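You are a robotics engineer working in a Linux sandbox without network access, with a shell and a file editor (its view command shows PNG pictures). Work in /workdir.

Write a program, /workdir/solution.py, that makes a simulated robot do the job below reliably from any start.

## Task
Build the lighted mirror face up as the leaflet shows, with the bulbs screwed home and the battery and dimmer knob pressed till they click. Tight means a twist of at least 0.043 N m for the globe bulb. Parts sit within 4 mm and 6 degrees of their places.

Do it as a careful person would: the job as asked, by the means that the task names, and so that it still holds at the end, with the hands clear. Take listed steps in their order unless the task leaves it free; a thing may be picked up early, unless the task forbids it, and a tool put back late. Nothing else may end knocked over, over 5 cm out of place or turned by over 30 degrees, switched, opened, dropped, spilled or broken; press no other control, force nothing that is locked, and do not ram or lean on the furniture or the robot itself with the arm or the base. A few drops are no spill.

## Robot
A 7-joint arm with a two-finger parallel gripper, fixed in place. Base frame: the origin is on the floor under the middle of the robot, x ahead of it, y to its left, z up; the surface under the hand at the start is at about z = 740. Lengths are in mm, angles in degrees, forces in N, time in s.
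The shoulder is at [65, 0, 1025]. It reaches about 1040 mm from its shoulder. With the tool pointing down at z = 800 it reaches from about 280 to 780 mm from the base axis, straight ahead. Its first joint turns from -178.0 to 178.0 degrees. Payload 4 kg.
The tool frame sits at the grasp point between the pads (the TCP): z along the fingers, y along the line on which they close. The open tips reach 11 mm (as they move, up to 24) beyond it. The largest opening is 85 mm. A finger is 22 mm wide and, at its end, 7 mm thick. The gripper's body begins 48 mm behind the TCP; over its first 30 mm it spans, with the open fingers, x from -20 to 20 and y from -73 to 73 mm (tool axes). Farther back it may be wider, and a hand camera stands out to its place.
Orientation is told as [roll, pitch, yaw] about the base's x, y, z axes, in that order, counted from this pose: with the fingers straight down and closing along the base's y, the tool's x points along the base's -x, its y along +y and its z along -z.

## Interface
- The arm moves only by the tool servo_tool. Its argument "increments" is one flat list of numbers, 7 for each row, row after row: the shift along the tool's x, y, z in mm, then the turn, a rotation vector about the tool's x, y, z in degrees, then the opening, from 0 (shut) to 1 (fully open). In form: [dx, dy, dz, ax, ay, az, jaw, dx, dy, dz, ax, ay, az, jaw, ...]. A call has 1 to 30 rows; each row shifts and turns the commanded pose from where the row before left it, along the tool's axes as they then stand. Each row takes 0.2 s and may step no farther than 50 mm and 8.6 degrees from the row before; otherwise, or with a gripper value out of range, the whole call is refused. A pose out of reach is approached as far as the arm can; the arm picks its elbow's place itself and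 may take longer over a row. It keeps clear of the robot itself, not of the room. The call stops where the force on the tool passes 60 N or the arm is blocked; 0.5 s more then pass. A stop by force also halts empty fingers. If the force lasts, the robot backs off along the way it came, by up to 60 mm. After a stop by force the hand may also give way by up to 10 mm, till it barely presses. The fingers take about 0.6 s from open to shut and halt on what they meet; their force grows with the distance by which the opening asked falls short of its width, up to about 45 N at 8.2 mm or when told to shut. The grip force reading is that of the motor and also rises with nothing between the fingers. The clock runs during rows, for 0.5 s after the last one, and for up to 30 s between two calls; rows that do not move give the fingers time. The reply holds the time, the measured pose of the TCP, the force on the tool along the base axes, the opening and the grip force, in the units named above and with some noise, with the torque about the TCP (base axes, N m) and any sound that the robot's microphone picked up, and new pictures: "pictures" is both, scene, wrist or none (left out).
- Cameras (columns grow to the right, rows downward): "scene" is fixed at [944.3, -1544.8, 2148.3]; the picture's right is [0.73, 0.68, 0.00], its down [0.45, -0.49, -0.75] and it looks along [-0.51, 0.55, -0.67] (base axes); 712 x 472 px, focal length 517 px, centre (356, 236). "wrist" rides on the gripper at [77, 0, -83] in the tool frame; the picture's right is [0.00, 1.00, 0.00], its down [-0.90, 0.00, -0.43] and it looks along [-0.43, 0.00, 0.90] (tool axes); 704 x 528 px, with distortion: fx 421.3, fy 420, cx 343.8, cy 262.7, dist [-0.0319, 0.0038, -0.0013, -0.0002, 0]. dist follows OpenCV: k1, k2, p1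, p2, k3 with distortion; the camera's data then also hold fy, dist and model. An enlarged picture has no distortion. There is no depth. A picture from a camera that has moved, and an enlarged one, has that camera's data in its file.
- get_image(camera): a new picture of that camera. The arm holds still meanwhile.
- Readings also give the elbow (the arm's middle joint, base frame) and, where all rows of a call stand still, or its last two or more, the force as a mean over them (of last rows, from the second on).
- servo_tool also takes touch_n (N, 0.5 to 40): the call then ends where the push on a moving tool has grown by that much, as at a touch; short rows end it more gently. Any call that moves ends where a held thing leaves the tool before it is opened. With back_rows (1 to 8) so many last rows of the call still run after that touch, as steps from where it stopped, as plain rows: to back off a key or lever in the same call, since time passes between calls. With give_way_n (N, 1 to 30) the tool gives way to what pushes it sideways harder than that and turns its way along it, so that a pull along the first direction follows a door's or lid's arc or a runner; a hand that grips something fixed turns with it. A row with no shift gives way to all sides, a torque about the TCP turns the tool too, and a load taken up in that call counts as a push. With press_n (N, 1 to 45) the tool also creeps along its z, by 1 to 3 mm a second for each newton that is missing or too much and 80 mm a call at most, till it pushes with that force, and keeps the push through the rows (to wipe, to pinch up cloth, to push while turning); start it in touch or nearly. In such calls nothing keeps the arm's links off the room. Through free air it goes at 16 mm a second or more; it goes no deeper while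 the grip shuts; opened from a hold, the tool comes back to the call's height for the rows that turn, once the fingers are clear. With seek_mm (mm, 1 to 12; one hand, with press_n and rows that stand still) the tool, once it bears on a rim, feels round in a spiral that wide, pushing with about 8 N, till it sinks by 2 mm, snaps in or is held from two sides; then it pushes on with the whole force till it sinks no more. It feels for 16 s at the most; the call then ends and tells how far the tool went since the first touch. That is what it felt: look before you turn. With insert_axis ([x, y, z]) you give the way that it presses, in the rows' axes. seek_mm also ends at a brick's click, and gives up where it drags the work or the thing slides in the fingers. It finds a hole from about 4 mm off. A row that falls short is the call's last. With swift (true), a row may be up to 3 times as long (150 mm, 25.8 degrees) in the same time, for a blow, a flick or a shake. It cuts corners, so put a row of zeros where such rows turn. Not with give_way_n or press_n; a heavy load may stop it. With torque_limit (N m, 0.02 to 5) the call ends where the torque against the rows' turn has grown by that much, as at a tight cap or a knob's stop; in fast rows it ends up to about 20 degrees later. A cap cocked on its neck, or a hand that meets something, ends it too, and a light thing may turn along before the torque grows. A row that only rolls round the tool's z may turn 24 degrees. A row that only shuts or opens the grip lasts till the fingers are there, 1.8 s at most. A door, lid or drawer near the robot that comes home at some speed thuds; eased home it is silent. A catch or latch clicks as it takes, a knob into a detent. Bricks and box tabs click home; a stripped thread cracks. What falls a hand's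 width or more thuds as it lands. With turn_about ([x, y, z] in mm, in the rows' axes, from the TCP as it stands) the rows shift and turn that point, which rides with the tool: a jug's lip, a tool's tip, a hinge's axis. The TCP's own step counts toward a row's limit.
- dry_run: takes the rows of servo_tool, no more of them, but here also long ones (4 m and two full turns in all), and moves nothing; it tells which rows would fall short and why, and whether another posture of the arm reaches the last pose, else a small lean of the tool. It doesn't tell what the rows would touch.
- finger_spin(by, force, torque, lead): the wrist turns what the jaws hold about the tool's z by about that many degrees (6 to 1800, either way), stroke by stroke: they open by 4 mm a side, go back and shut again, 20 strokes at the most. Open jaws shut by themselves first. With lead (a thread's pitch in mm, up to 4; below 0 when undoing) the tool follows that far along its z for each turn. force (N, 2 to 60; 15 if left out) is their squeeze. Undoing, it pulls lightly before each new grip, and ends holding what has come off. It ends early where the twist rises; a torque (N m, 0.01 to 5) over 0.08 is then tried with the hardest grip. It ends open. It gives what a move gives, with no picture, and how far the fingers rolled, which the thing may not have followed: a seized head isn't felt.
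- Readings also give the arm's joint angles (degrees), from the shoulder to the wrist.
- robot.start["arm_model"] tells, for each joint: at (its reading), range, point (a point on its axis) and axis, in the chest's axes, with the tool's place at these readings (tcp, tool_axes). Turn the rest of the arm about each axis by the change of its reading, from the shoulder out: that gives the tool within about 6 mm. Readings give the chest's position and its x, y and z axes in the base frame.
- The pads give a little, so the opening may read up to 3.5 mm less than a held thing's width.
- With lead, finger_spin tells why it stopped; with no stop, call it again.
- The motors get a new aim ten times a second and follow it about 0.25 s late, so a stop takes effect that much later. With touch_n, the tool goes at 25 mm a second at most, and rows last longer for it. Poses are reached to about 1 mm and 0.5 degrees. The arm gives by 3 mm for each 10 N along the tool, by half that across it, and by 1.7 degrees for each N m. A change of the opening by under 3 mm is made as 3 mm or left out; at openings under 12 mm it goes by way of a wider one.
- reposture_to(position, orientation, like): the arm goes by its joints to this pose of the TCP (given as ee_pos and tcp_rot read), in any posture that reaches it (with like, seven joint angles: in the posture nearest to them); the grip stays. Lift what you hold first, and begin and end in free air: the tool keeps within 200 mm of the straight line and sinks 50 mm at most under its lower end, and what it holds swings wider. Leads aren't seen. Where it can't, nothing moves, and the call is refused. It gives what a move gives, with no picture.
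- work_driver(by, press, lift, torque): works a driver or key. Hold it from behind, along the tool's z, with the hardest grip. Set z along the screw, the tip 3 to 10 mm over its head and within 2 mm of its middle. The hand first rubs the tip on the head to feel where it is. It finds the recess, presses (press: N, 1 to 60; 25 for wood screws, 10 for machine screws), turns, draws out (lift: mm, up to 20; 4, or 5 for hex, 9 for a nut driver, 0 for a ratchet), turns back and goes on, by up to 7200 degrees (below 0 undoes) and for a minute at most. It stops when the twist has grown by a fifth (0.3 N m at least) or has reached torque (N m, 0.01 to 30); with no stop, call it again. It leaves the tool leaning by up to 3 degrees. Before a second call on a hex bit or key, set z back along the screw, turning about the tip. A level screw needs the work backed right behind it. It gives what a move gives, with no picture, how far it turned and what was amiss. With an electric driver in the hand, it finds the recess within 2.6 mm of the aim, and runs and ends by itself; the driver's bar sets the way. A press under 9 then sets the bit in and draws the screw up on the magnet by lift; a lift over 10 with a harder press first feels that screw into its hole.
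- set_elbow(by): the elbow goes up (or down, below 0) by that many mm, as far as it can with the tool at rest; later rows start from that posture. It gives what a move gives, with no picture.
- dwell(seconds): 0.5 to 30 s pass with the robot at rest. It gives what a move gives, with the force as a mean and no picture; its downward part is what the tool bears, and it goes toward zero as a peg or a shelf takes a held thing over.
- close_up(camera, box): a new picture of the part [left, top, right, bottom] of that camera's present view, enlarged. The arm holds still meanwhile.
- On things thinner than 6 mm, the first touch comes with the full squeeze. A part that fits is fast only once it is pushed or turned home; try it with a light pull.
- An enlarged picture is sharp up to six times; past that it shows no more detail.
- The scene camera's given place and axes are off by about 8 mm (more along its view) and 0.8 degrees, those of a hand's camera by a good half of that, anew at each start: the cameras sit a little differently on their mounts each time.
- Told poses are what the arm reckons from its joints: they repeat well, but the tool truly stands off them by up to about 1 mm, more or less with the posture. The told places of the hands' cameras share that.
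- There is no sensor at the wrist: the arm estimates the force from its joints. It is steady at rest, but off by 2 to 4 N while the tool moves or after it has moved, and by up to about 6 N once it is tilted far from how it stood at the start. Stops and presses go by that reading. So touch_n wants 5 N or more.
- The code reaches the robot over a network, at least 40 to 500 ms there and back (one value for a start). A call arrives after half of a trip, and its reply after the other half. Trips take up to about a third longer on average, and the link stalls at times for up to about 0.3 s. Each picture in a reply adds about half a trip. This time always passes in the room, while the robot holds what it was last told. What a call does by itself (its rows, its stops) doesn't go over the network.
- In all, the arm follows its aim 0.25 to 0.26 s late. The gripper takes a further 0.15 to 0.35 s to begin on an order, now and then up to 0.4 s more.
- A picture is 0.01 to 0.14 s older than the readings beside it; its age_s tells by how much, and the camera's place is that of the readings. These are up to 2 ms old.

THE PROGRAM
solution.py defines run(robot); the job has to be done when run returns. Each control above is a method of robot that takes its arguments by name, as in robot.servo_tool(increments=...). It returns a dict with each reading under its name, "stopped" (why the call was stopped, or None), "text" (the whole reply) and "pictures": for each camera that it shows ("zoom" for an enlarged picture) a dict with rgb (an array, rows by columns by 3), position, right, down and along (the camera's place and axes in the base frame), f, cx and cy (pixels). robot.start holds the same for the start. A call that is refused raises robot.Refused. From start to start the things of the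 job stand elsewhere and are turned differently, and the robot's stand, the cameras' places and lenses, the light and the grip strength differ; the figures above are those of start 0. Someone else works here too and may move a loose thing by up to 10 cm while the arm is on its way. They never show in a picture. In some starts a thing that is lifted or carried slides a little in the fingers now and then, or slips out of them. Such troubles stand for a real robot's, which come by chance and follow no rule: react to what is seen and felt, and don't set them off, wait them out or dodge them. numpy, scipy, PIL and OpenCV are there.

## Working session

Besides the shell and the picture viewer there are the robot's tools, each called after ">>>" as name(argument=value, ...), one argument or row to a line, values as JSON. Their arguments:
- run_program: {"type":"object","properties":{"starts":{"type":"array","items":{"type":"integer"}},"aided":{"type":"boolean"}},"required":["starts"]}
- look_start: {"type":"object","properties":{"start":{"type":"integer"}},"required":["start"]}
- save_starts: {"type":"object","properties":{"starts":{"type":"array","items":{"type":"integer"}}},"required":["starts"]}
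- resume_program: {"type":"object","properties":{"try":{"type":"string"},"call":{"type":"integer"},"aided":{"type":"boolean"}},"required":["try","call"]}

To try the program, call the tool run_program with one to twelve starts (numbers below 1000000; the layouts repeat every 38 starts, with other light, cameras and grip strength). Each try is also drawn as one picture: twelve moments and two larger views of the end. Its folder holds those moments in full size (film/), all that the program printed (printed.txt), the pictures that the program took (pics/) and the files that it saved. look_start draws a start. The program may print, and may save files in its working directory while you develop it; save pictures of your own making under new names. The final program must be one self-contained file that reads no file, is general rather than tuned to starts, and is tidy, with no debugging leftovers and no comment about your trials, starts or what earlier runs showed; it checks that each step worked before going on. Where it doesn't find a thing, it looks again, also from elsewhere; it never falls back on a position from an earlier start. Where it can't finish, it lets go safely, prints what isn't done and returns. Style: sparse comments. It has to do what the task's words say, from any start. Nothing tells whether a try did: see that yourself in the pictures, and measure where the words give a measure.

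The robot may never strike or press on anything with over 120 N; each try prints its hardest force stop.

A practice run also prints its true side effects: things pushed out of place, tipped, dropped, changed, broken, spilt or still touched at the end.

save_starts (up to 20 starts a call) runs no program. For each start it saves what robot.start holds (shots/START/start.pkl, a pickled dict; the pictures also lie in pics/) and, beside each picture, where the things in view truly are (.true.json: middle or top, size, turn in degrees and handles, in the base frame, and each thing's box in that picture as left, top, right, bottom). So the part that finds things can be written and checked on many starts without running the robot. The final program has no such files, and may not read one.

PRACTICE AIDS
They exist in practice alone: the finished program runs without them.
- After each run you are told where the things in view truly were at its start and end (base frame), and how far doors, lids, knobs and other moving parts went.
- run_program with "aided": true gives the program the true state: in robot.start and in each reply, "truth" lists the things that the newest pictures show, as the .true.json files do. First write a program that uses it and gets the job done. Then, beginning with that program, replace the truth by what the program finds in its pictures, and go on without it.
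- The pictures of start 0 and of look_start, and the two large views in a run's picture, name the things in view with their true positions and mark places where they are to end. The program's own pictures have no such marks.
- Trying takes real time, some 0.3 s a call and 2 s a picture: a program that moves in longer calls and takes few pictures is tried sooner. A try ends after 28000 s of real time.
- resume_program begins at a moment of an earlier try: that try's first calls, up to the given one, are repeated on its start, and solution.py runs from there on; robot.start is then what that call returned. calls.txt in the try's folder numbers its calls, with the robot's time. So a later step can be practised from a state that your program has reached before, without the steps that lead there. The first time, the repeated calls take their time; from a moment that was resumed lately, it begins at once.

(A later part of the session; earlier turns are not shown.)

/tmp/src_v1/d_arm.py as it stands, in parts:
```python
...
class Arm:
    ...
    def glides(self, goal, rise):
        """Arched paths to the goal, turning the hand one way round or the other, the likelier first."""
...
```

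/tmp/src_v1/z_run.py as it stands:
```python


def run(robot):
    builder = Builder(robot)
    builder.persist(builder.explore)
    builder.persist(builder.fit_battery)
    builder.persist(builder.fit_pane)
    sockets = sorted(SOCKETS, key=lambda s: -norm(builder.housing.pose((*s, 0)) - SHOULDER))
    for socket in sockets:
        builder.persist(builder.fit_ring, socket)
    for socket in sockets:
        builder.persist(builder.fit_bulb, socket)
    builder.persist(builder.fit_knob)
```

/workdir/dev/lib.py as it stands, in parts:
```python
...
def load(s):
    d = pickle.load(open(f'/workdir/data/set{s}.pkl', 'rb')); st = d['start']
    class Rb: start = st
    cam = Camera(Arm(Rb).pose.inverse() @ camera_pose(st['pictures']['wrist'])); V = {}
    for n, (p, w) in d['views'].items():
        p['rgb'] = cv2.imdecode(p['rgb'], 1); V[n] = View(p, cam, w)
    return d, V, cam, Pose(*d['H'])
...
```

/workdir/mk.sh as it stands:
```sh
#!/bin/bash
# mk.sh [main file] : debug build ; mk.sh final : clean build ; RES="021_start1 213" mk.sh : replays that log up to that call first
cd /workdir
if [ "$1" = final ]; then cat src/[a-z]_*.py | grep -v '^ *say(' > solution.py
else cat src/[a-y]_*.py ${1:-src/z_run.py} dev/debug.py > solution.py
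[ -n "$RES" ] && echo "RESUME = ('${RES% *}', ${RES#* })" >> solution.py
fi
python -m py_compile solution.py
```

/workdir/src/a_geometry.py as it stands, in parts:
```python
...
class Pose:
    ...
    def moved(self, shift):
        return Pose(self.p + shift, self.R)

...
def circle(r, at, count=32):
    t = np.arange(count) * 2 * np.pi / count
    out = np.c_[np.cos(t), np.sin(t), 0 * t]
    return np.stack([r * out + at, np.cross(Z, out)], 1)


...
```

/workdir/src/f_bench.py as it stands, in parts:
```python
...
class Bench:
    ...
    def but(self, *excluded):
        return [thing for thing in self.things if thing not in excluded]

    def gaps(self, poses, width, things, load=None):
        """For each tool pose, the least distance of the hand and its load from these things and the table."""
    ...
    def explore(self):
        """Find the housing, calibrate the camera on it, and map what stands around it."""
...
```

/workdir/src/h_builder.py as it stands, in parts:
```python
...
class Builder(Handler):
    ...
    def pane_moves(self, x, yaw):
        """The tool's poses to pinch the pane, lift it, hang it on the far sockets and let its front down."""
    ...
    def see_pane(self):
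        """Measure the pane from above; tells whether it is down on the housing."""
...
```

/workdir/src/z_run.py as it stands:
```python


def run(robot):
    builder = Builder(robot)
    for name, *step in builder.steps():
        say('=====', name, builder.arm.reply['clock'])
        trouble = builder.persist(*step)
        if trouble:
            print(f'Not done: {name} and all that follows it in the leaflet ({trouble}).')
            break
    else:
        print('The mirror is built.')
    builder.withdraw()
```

```bash
cd /workdir && sed -n '/== the pane/,/== ring 1/p' runs/030_start22/log.txt | cut -c1-200; python - <<'EOF'
import pickle
for run in ('030_start22','030_start33'):
    st,C=pickle.load(open(f'/workdir/runs/{run}/calls.pkl','rb'))
    on=False
    for i,c in enumerate(C):
        if 'hang_pane' in c[3] and c[2]:
            if c[0]=='dry_run': print(i+1,len(c[1]['increments'])//7,c[2]['text'][:170])
            elif c[0]=='servo_tool': print(i+1,c[2]['ee_pos'],c[2]['tcp_rot'],c[2]['joint angles'],c[2]['elbow'])
EOF
cat dev/kin.py | head -60
```

```text
[74] ===== the pane 124.7
[74] shift bulb@[184 108  25] t67/67 err[ 1.8  0.2 -0.2]
[79] inspected bulb@[183 108  25] t67/67 err[1.5 0.1 0.1]
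[82] pick bulb@[184 109  24] t67/67 err[ 2.3 -0.5 -0.8] 0.83 moved [ 0.75 -0.52 -0.84] lean 68.0 jaw 52.6 roll 114.88 ease 33.08
[85] gripped 37.6 [-0.02  0.   14.51]
[89] in hand bulb@[ 220 -187  100] t70/68 err[-0.1 -0.1 -1.1] [0.82 0.74] change [-0.41 -0.01  0.79] [1.22 1.26 0.  ]
[98] inspected bulb@[ 253 -140   24] t67/68 err[ 0.5  0.2 -0.7]
[104] pane pane@[-295  -25   33] t0/0 err[ 0.3 -0.3  0.5] yaw0.0 0.79 [-294.81  -25.74  -15.76]
[129] pane plan -15 36
[133] pane edge 0.78 [-0.82  0.8   0.16]
[137] lifted 2.9 [108.7, 74.8, -29.7, 81.5, 81.9, 117.1, 112.6] [-1.12 -0.04 -0.07] [-1.7, 0.5, -4.7]
[140] probe 0.22 [0.08 0.21 0.03] [-0.09  0.12 -0.17]
[151] pane pane@[-1  1 49] t0/0 err[0.8 0.6 0.3] yaw-0.1 0.59 [-0.96  1.23 -0.15]
[151] track housing 0.67 [0.35 0.06 0.  ] housing@[ 0  0 46] t0/0 err[1.  0.1 9. ]
[151] ===== ring 1 227.0
105 17 would fall short: row 12, 13, 14 (row 12: the arm would meet the robot's body; short by 24.0 mm and 1.0 degrees; another posture of the arm reaches the last pose)
106 16 would fall short: row 6, 7, 8, 9, 10, 11, 12, 13, 14, 15, 16 (row 6: the arm would meet the robot's body; short by 17.0 mm and 22.0 degrees; another posture of the arm re
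107 17 would fall short: row 12, 13, 14 (row 12: the arm would meet the robot's body; short by 24.0 mm and 1.0 degrees; another posture of the arm reaches the last pose)
108 16 would fall short: row 6, 7, 8, 9, 10, 11, 12, 13, 14, 15, 16 (row 6: the arm would meet the robot's body; short by 30.0 mm and 19.0 degrees; another posture of the arm re
109 17 would fall short: row 12, 13, 14 (row 12: the arm would meet the robot's body; short by 24.0 mm and 1.0 degrees; another posture of the arm reaches the last pose)
110 16 would fall short: row 6, 7, 8, 9, 10, 11, 12, 13, 14, 15, 16 (row 6: the arm would meet the robot's body; short by 41.0 mm and 16.0 degrees; another posture of the arm re
111 17 would fall short: row 12, 13, 14 (row 12: the arm would meet the robot's body; short by 24.0 mm and 1.0 degrees; another posture of the arm reaches the last pose)
112 16 would fall short: row 6, 7, 8, 9, 10, 11, 12, 13, 14, 15, 16 (row 6: the arm would meet the robot's body; short by 44.0 mm and 12.0 degrees; another posture of the arm re
113 17 would fall short: row 12 (row 12: the arm would meet the robot's body; short by 39.0 mm and 3.0 degrees; another posture of the arm reaches the last pose)
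114 16 would fall short: row 6, 7, 8, 9, 10, 11, 12, 13, 14, 15, 16 (row 6: the arm would meet the robot's body; short by 15.0 mm and 20.0 degrees; another posture of the arm re
115 17 would fall short: row 12 (row 12: the arm would meet the robot's body; short by 39.0 mm and 3.0 degrees; another posture of the arm reaches the last pose)
116 16 would fall short: row 6, 7, 8, 9, 10, 11, 12, 13, 14, 15, 16 (row 6: the arm would meet the robot's body; short by 23.0 mm and 15.0 degrees; another posture of the arm re
117 17 would fall short: row 12 (row 12: the arm would meet the robot's body; short by 39.0 mm and 3.0 degrees; another posture of the arm reaches the last pose)
118 16 would fall short: row 6, 7, 8, 9, 10, 11, 12, 13, 14, 15, 16 (row 6: the arm would meet the robot's body; short by 31.0 mm and 12.0 degrees; another posture of the arm re
119 17 would fall short: row 12 (row 12: the arm would meet the robot's body; short by 39.0 mm and 3.0 degrees; another posture of the arm reaches the last pose)
120 16 would fall short: row 6, 7, 8, 9, 10, 11, 12, 13, 14, 15, 16 (row 6: the arm would meet the robot's body; short by 35.0 mm and 9.0 degrees; another posture of the arm rea
121 17 would fall short: row 11, 12 (row 11: the arm would meet the robot's body; short by 8.0 mm and 6.0 degrees; another posture of the arm reaches the last pose)
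122 16 would fall short: row 6, 7, 8, 9, 10, 11, 12, 13, 14, 15, 16 (row 6: the arm would meet the robot's body; short by 19.0 mm and 23.0 degrees; another posture of the arm re
123 17 would fall short: row 12 (row 12: the arm would meet the robot's body; short by 44.0 mm and 4.0 degrees; another posture of the arm reaches the last pose)
124 16 would fall short: row 6, 7, 8, 9, 10, 11, 12, 13, 14, 15, 16 (row 6: the arm would meet the robot's body; short by 27.0 mm and 17.0 degrees; another posture of the arm re
125 17 would fall short: row 11, 12 (row 11: the arm would meet the robot's body; short by 4.0 mm and 3.0 degrees; another posture of the arm reaches the last pose)
126 16 would fall short: row 6, 7, 8, 9, 10, 11, 12, 13, 14, 15, 16 (row 6: the arm would meet the robot's body; short by 39.0 mm and 15.0 degrees; another posture of the arm re
127 17 would fall short: row 11, 12 (row 11: the arm would meet the robot's body; short by 8.0 mm and 6.0 degrees; another posture of the arm reaches the last pose)
128 16 would fall short: row 6, 7, 8, 9, 10, 11, 12, 13, 14, 15, 16 (row 6: the arm would meet the robot's body; short by 42.0 mm and 11.0 degrees; another posture of the arm re
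129 17 every row is in reach
130 [17.8, 488.5, 872.9] [-61.2, 6.0, 99.0] [107.7, 61.1, -30.5, 81.7, 68.1, 101.8, 122.4] [-45.9, 350.9, 1231.1]
131 [13.1, 488.1, 866.8] [-63.8, 17.8, 103.1] [108.6, 65.1, -31.8, 78.5, 70.2, 106.8, 133.8] [-55.1, 363.0, 1205.0]
132 [14.5, 489.0, 796.9] [-64.0, 17.7, 103.0] [107.6, 73.8, -34.0, 76.4, 74.6, 106.1, 128.8] [-55.8, 385.9, 1146.0]
134 [53.8, 491.6, 777.4] [-63.9, 17.8, 103.1] [105.6, 73.2, -28.9, 80.5, 74.5, 99.7, 127.9] [-42.0, 388.9, 1149.0]
135 [52.8, 492.6, 781.3] [-65.8, 16.3, 102.6] [106.5, 73.5, -28.1, 80.4, 74.9, 100.5, 126.3] [-49.2, 388.0, 1148.0]
136 [52.6, 490.8, 801.2] [-81.0, 6.3, 99.8] [108.2, 80.3, -30.3, 78.7, 83.2, 114.3, 112.2] [-64.1, 395.0, 1099.1]
137 [52.1, 490.7, 859.1] [-83.8, 4.3, 99.4] [108.7, 74.8, -29.7, 81.5, 81.9, 117.1, 112.6] [-64.1, 385.9, 1138.2]
138 [279.2, 299.0, 853.8] [-83.4, 5.0, 99.1] [100.4, 69.7, -9.5, 134.4, 84.3, 90.1, 70.6] [-6.0, 389.0, 1171.9]
139 [278.4, 299.9, 840.4] [-83.5, 4.6, 99.1] [100.5, 71.9, -9.2, 133.1, 84.7, 90.1, 69.2] [-8.0, 394.0, 1156.1]
140 [278.4, 299.5, 827.0] [-83.5, 4.5, 99.2] [100.7, 74.2, -9.0, 132.0, 85.1, 90.0, 68.0] [-9.9, 399.0, 1140.0]
141 [278.2, 299.3, 820.3] [-83.5, 4.5, 99.3] [100.8, 75.3, -8.9, 131.4, 85.3, 90.0, 67.5] [-10.8, 401.1, 1132.0]
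142 [269.4, 302.1, 799.1] [-60.8, 19.8, 104.2] [89.4, 60.0, -17.2, 133.3, 88.5, 76.8, 98.8] [69.9, 363.0, 1236.9]
143 [228.3, 299.2, 820.1] [-60.8, 19.8, 104.3] [94.8, 56.6, -20.6, 132.5, 79.7, 78.0, 101.2] [36.1, 349.0, 1258.9]
144 [228.5, 299.1, 920.3] [-60.5, 19.9, 104.4] [91.0, 37.9, -26.0, 133.2, 71.0, 81.0, 119.0] [61.0, 257.0, 1357.9]
171 16 would fall short: row 6, 7, 8, 9, 10, 11, 12, 13, 14, 15, 16 (row 6: joint 6, 7 at its end (1 is at the shoulder); short by 13.0 mm and 17.0 degrees; another posture of t
172 18 every row is in reach
173 [54.5, 590.7, 883.0] [-51.9, -23.6, 103.7] [110.6, 49.0, -8.8, 92.8, 74.9, 65.9, 104.5] [-45.9, 298.9, 1302.1]
174 [41.9, 589.4, 867.9] [-63.7, 6.8, 121.3] [108.5, 58.1, -19.3, 88.3, 83.5, 82.5, 132.7] [-48.0, 339.0, 1249.1]
175 [43.0, 588.8, 797.5] [-63.8, 6.8, 121.6] [108.4, 66.2, -19.3, 87.2, 87.5, 81.8, 126.3] [-55.9, 365.9, 1197.1]
177 [77.7, 608.9, 777.6] [-63.6, 6.8, 121.6] [105.2, 68.2, -17.3, 86.1, 90.6, 78.2, 126.5] [-36.9, 377.9, 1183.1]
178 [78.0, 609.7, 781.8] [-65.1, 6.1, 121.2] [105.8, 68.5, -16.7, 85.9, 91.0, 79.2, 125.3] [-41.0, 377.1, 1181.1]
179 [76.6, 608.0, 801.1] [-79.3, 2.8, 120.3] [107.4, 75.0, -18.5, 84.6, 99.3, 93.9, 116.2] [-55.8, 389.0, 1135.7]
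180 [76.7, 608.1, 859.1] [-82.2, 2.0, 120.2] [108.0, 69.4, -17.7, 87.6, 98.6, 95.7, 117.6] [-55.9, 376.0, 1174.8]
181 [303.5, 416.3, 853.6] [-82.3, 2.0, 120.0] [88.5, 68.4, -7.5, 135.2, 116.7, 99.4, 74.5] [76.1, 391.0, 1180.9]
182 [303.3, 416.2, 840.6] [-82.3, 1.9, 120.0] [88.7, 70.6, -7.3, 134.2, 116.7, 99.8, 73.4] [75.0, 395.9, 1165.2]
183 [303.1, 416.0, 826.7] [-82.1, 2.3, 120.3] [88.8, 73.0, -6.8, 133.3, 117.2, 100.3, 72.4] [74.1, 401.8, 1149.0]
184 [302.7, 416.1, 819.7] [-82.1, 2.3, 120.3] [89.5, 74.0, -6.0, 132.6, 117.1, 99.7, 71.6] [69.0, 404.1, 1141.0]
185 [295.3, 412.5, 799.7] [-56.0, 8.4, 122.9] [79.3, 53.3, -12.3, 134.3, 120.4, 68.4, 99.0] [128.1, 330.1, 1277.0]
186 [261.1, 395.3, 825.8] [-56.0, 8.4, 122.9] [84.1, 49.0, -15.3, 137.8, 112.9, 69.3, 99.2] [98.1, 314.1, 1302.1]
187 [261.4, 395.8, 925.2] [-55.9, 8.4, 123.0] [81.8, 28.8, -17.8, 136.2, 100.0, 60.3, 121.0] [94.1, 197.8, 1395.1]
import numpy as np, pickle
from scipy.spatial.transform import Rotation as Rot
class Kin:
    def __init__(s, st):
        m = st['arm_model']; C = np.array(st['chest axes']).T; o = np.array(st['chest position'])
        s.q0 = np.array(m['at']); s.lim = np.array(m['range'])
        s.pt = np.array(m['point']) @ C.T + o; s.ax = np.array(m['axis']) @ C.T; s.ax /= np.linalg.norm(s.ax, axis=1)[:, None]
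        s.tcp = C @ m['tcp'] + o; s.R = C @ np.array(m['tool_axes']).T
        s.K = np.array([np.cross(np.eye(3), a) for a in s.ax]); s.K2 = s.K @ s.K
    def fk(s, q):
        R = np.eye(3); t = np.zeros(3); P = []; A = []
        for i, d in enumerate(np.radians(q - s.q0)):
            P.append(R @ s.pt[i] + t); A.append(R @ s.ax[i])
            Ri = np.eye(3) + np.sin(d) * s.K[i] + (1 - np.cos(d)) * s.K2[i]
            t = t + R @ (s.pt[i] - Ri @ s.pt[i]); R = R @ Ri
        return R @ s.tcp + t, R @ s.R, np.array(P), np.array(A)
    def ik(s, p, R, q, n=60):
        q = np.array(q, float)
        for _ in range(n):
            p1, R1, P, A = s.fk(q)
            e = np.r_[(p - p1) / 300, Rot.from_matrix(R @ R1.T).as_rotvec()]
            if np.abs(e).max() < 2e-3: return q
            J = np.r_[np.cross(A, p1 - P).T / 300, A.T]
            d = np.degrees(J.T @ np.linalg.solve(J @ J.T + 1e-3 * np.eye(6), e))
            q = np.clip(q + d * min(1, 25 / np.abs(d).max()), s.lim[:, 0], s.lim[:, 1])
    def margin(s, q):
        return np.minimum(q - s.lim[:, 0], s.lim[:, 1] - q).min()
    def follow(s, path, q):
        out = []
        for p, R in path:
            q = s.ik(p, R, q, 25)
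            if q is None: return None
            out.append(q)
        return out
```

```bash
cd /workdir && python - <<'EOF'
import cv2,numpy as np
a=cv2.imread('shots/20/pics/000_scene.png'); 
if a is None:
    import glob; print(glob.glob('shots/20/*'),glob.glob('shots/20/pics/*'))
else: cv2.imwrite('/tmp/a.png',cv2.resize(a,None,fx=2.2,fy=2.2,interpolation=cv2.INTER_CUBIC))
EOF
ls runs/030_start22/film
```

```text
00_0s.png
01_76s.png
02_110s.png
03_171s.png
04_244s.png
05_378s.png
06_561s.png
07_883s.png
08_1058s.png
09_1343s.png
10_1573s.png
11_1897s.png
```

View /tmp/a.png

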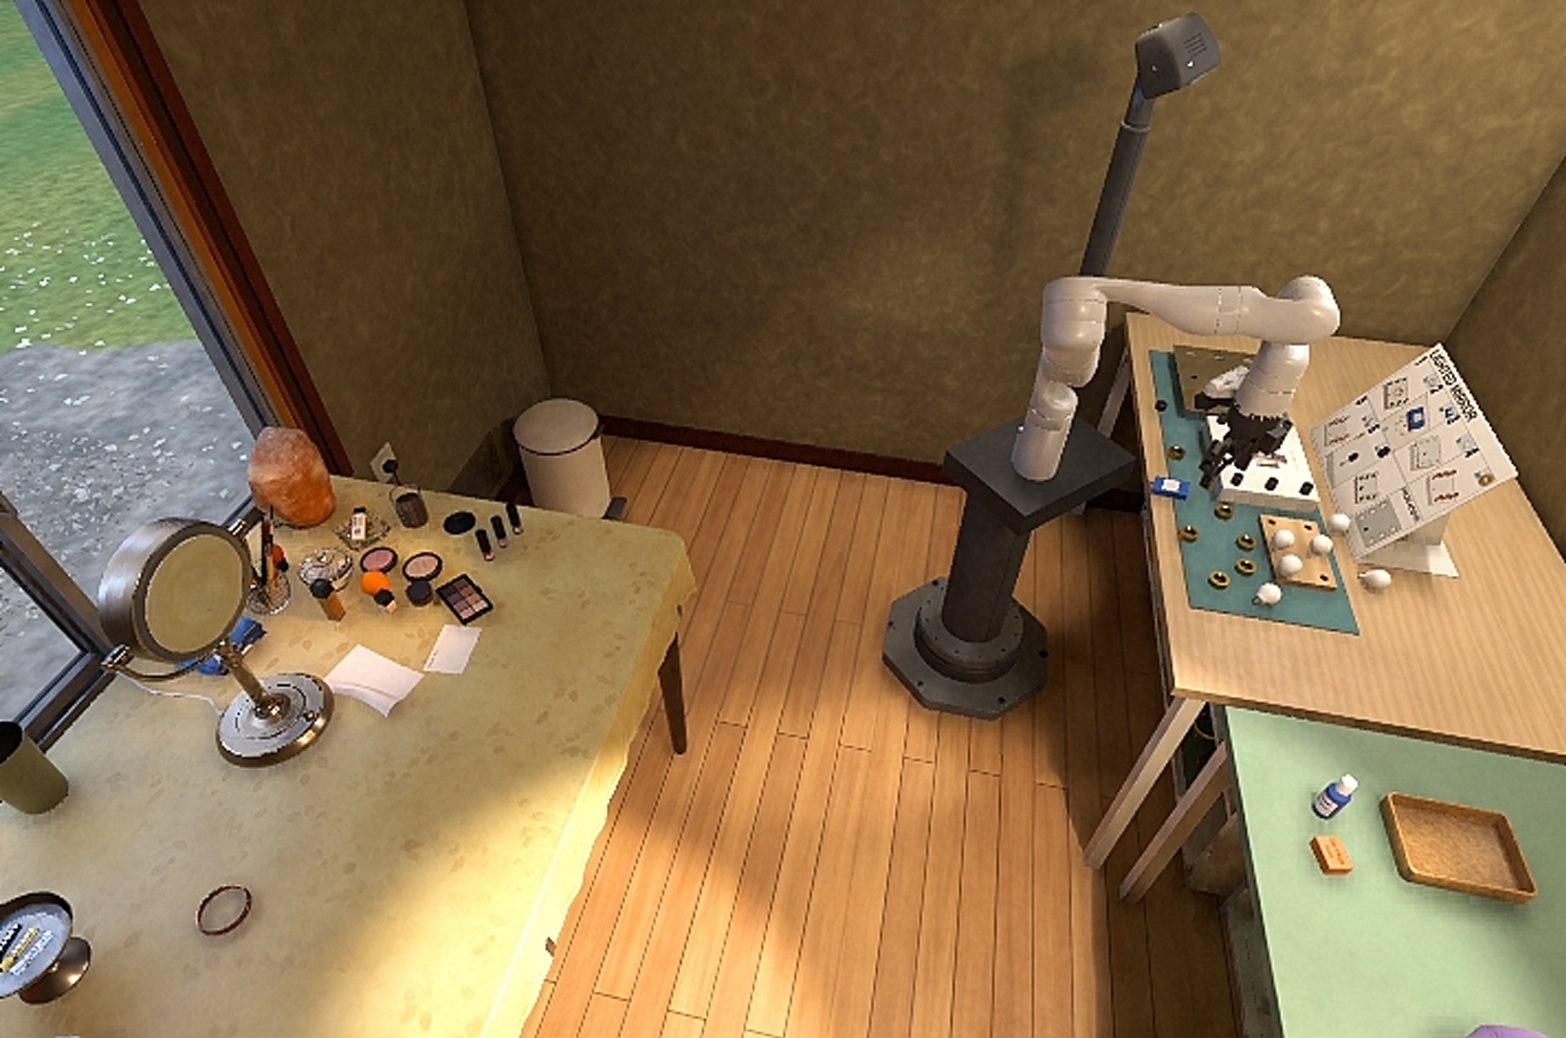

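```bash
cd /workdir && python - <<'EOF'
import cv2,numpy as np,json
ims=[]
for n in (20,24,28,22):
    j=json.load(open(f'shots/{n}/pics/000_scene.json')); print(n,{k:j[k] for k in j if k in('position','f','cx','cy')})
    a=cv2.imread(f'shots/{n}/pics/000_scene.png'); a=cv2.resize(a,None,fx=2,fy=2,interpolation=cv2.INTER_CUBIC)
    P=np.array(j['position']); R=np.array([j['right'],j['down'],j['along']])
    def pr(p):
        q=R@(np.array(p)-P); return (int(2*(j['cx']+j['f']*q[0]/q[2])),int(2*(j['cy']+j['f']*q[1]/q[2])))
    for x in (-200,-100,0,100):
        for y in (-200,-100,0,100,200): cv2.circle(a,pr((x,y,740)),2,(0,255,255),-1)
    for z in range(740,1800,50): cv2.circle(a,pr((-100,200,z)),2,(0,0,255),-1); cv2.circle(a,pr((-100,100,z)),2,(0,255,0),-1)
    c=pr((0,100,1100)); a=cv2.copyMakeBorder(a,400,400,400,400,0)[c[1]+400-380:c[1]+400+330,c[0]+400-200:c[0]+400+200]
    ims.append(a)
cv2.imwrite('/tmp/a.png',np.hstack(ims))
EOF
```

```text
20 {'position': [956.3, -1251.2, 2000.0], 'f': 389.0, 'cx': 356.0, 'cy': 236.0}
24 {'position': [508.2, -2131.7, 1284.7], 'f': 648.4, 'cx': 356.0, 'cy': 236.0}
28 {'position': [848.3, -1500.3, 2218.1], 'f': 506.0, 'cx': 356.0, 'cy': 236.0}
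22 {'position': [531.3, -2011.6, 2070.0], 'f': 556.9, 'cx': 356.0, 'cy': 236.0}
```

View /tmp/a.png

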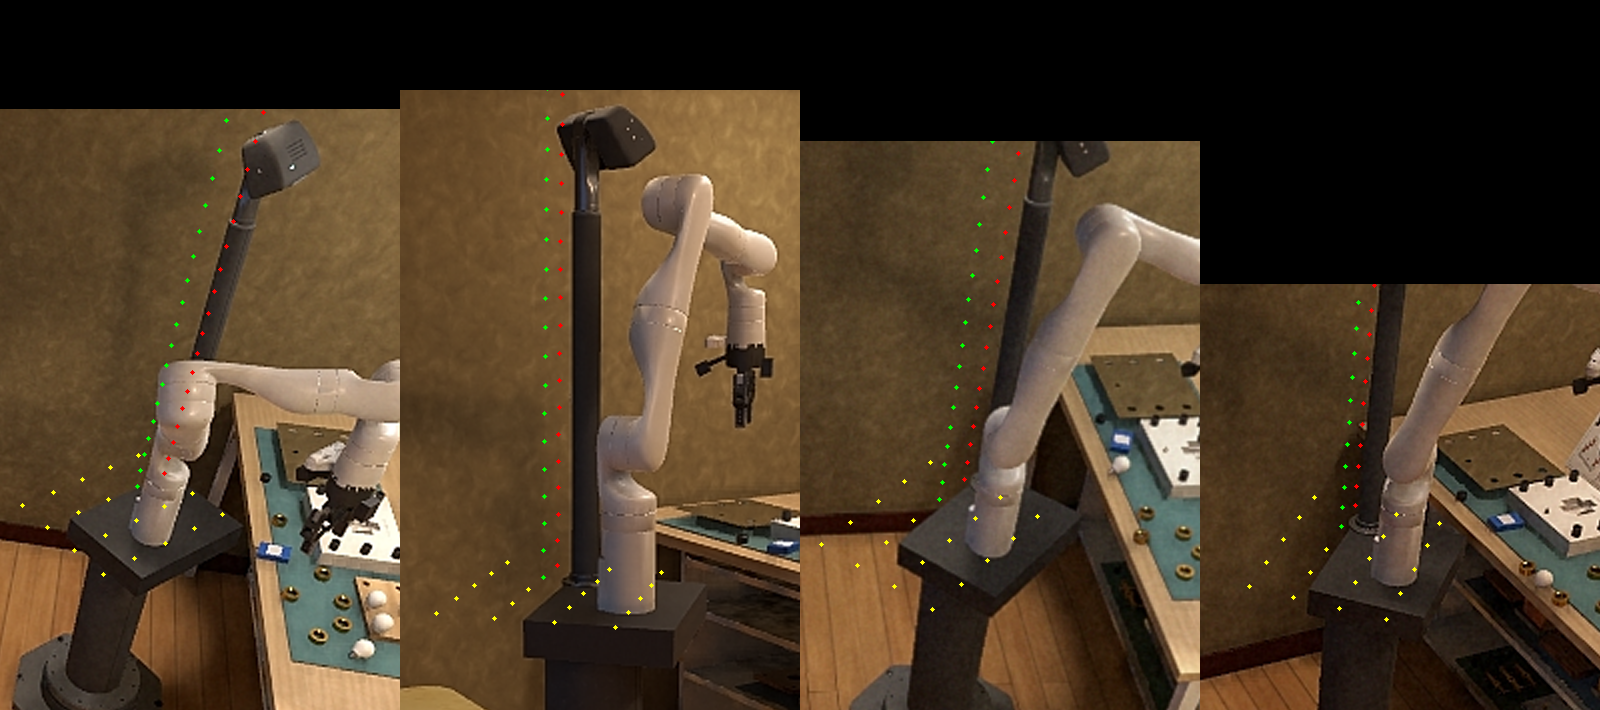

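```bash
cd /workdir && cat > dev/panestudy.py <<'EOF'


def run(robot):
    b = Builder(robot)
    b.explore()
    b.see_pane()
    b.arm.jaw = 22
    out = {}
    fixed = b.but(b.pane, b.housing, *b.loose)
    for x, yaw in product(range(-90, 91, 15), (5, 10, 15, 20, 25, 30, 36, 42, 48)):
        pinch, lift, hung, lowering = b.pane_moves(x, yaw)
        poses = [*pinch, *lift, hung, *lowering]
        room = min(map(ease, poses))
        gap = min(b.gaps([*pinch, *lowering], 22, fixed).min(), b.gaps([*lift, hung], 3, fixed).min(), b.gaps(pinch, 22, [b.housing]).min())
        texts = []
        if room > -8:
            for path in b.arm.glides(pinch[0], 0):
                rest = [*pinch[1:], *lift, hung.moved(20 * Z), hung.moved(-14 * Z), *lowering]
                rows = b.arm.rows([*path, *rest], 400, 45)
                texts.append((len(path), len(rows), robot.dry_run(increments=np.ravel(rows).tolist())['text']))
                if 'every row' in texts[-1][2]:
                    break
        out[x, yaw] = room, gap, texts
    pickle.dump(out, open('study.pkl', 'wb'))
EOF
./mk.sh dev/panestudy.py
```

```text
(no output)
```

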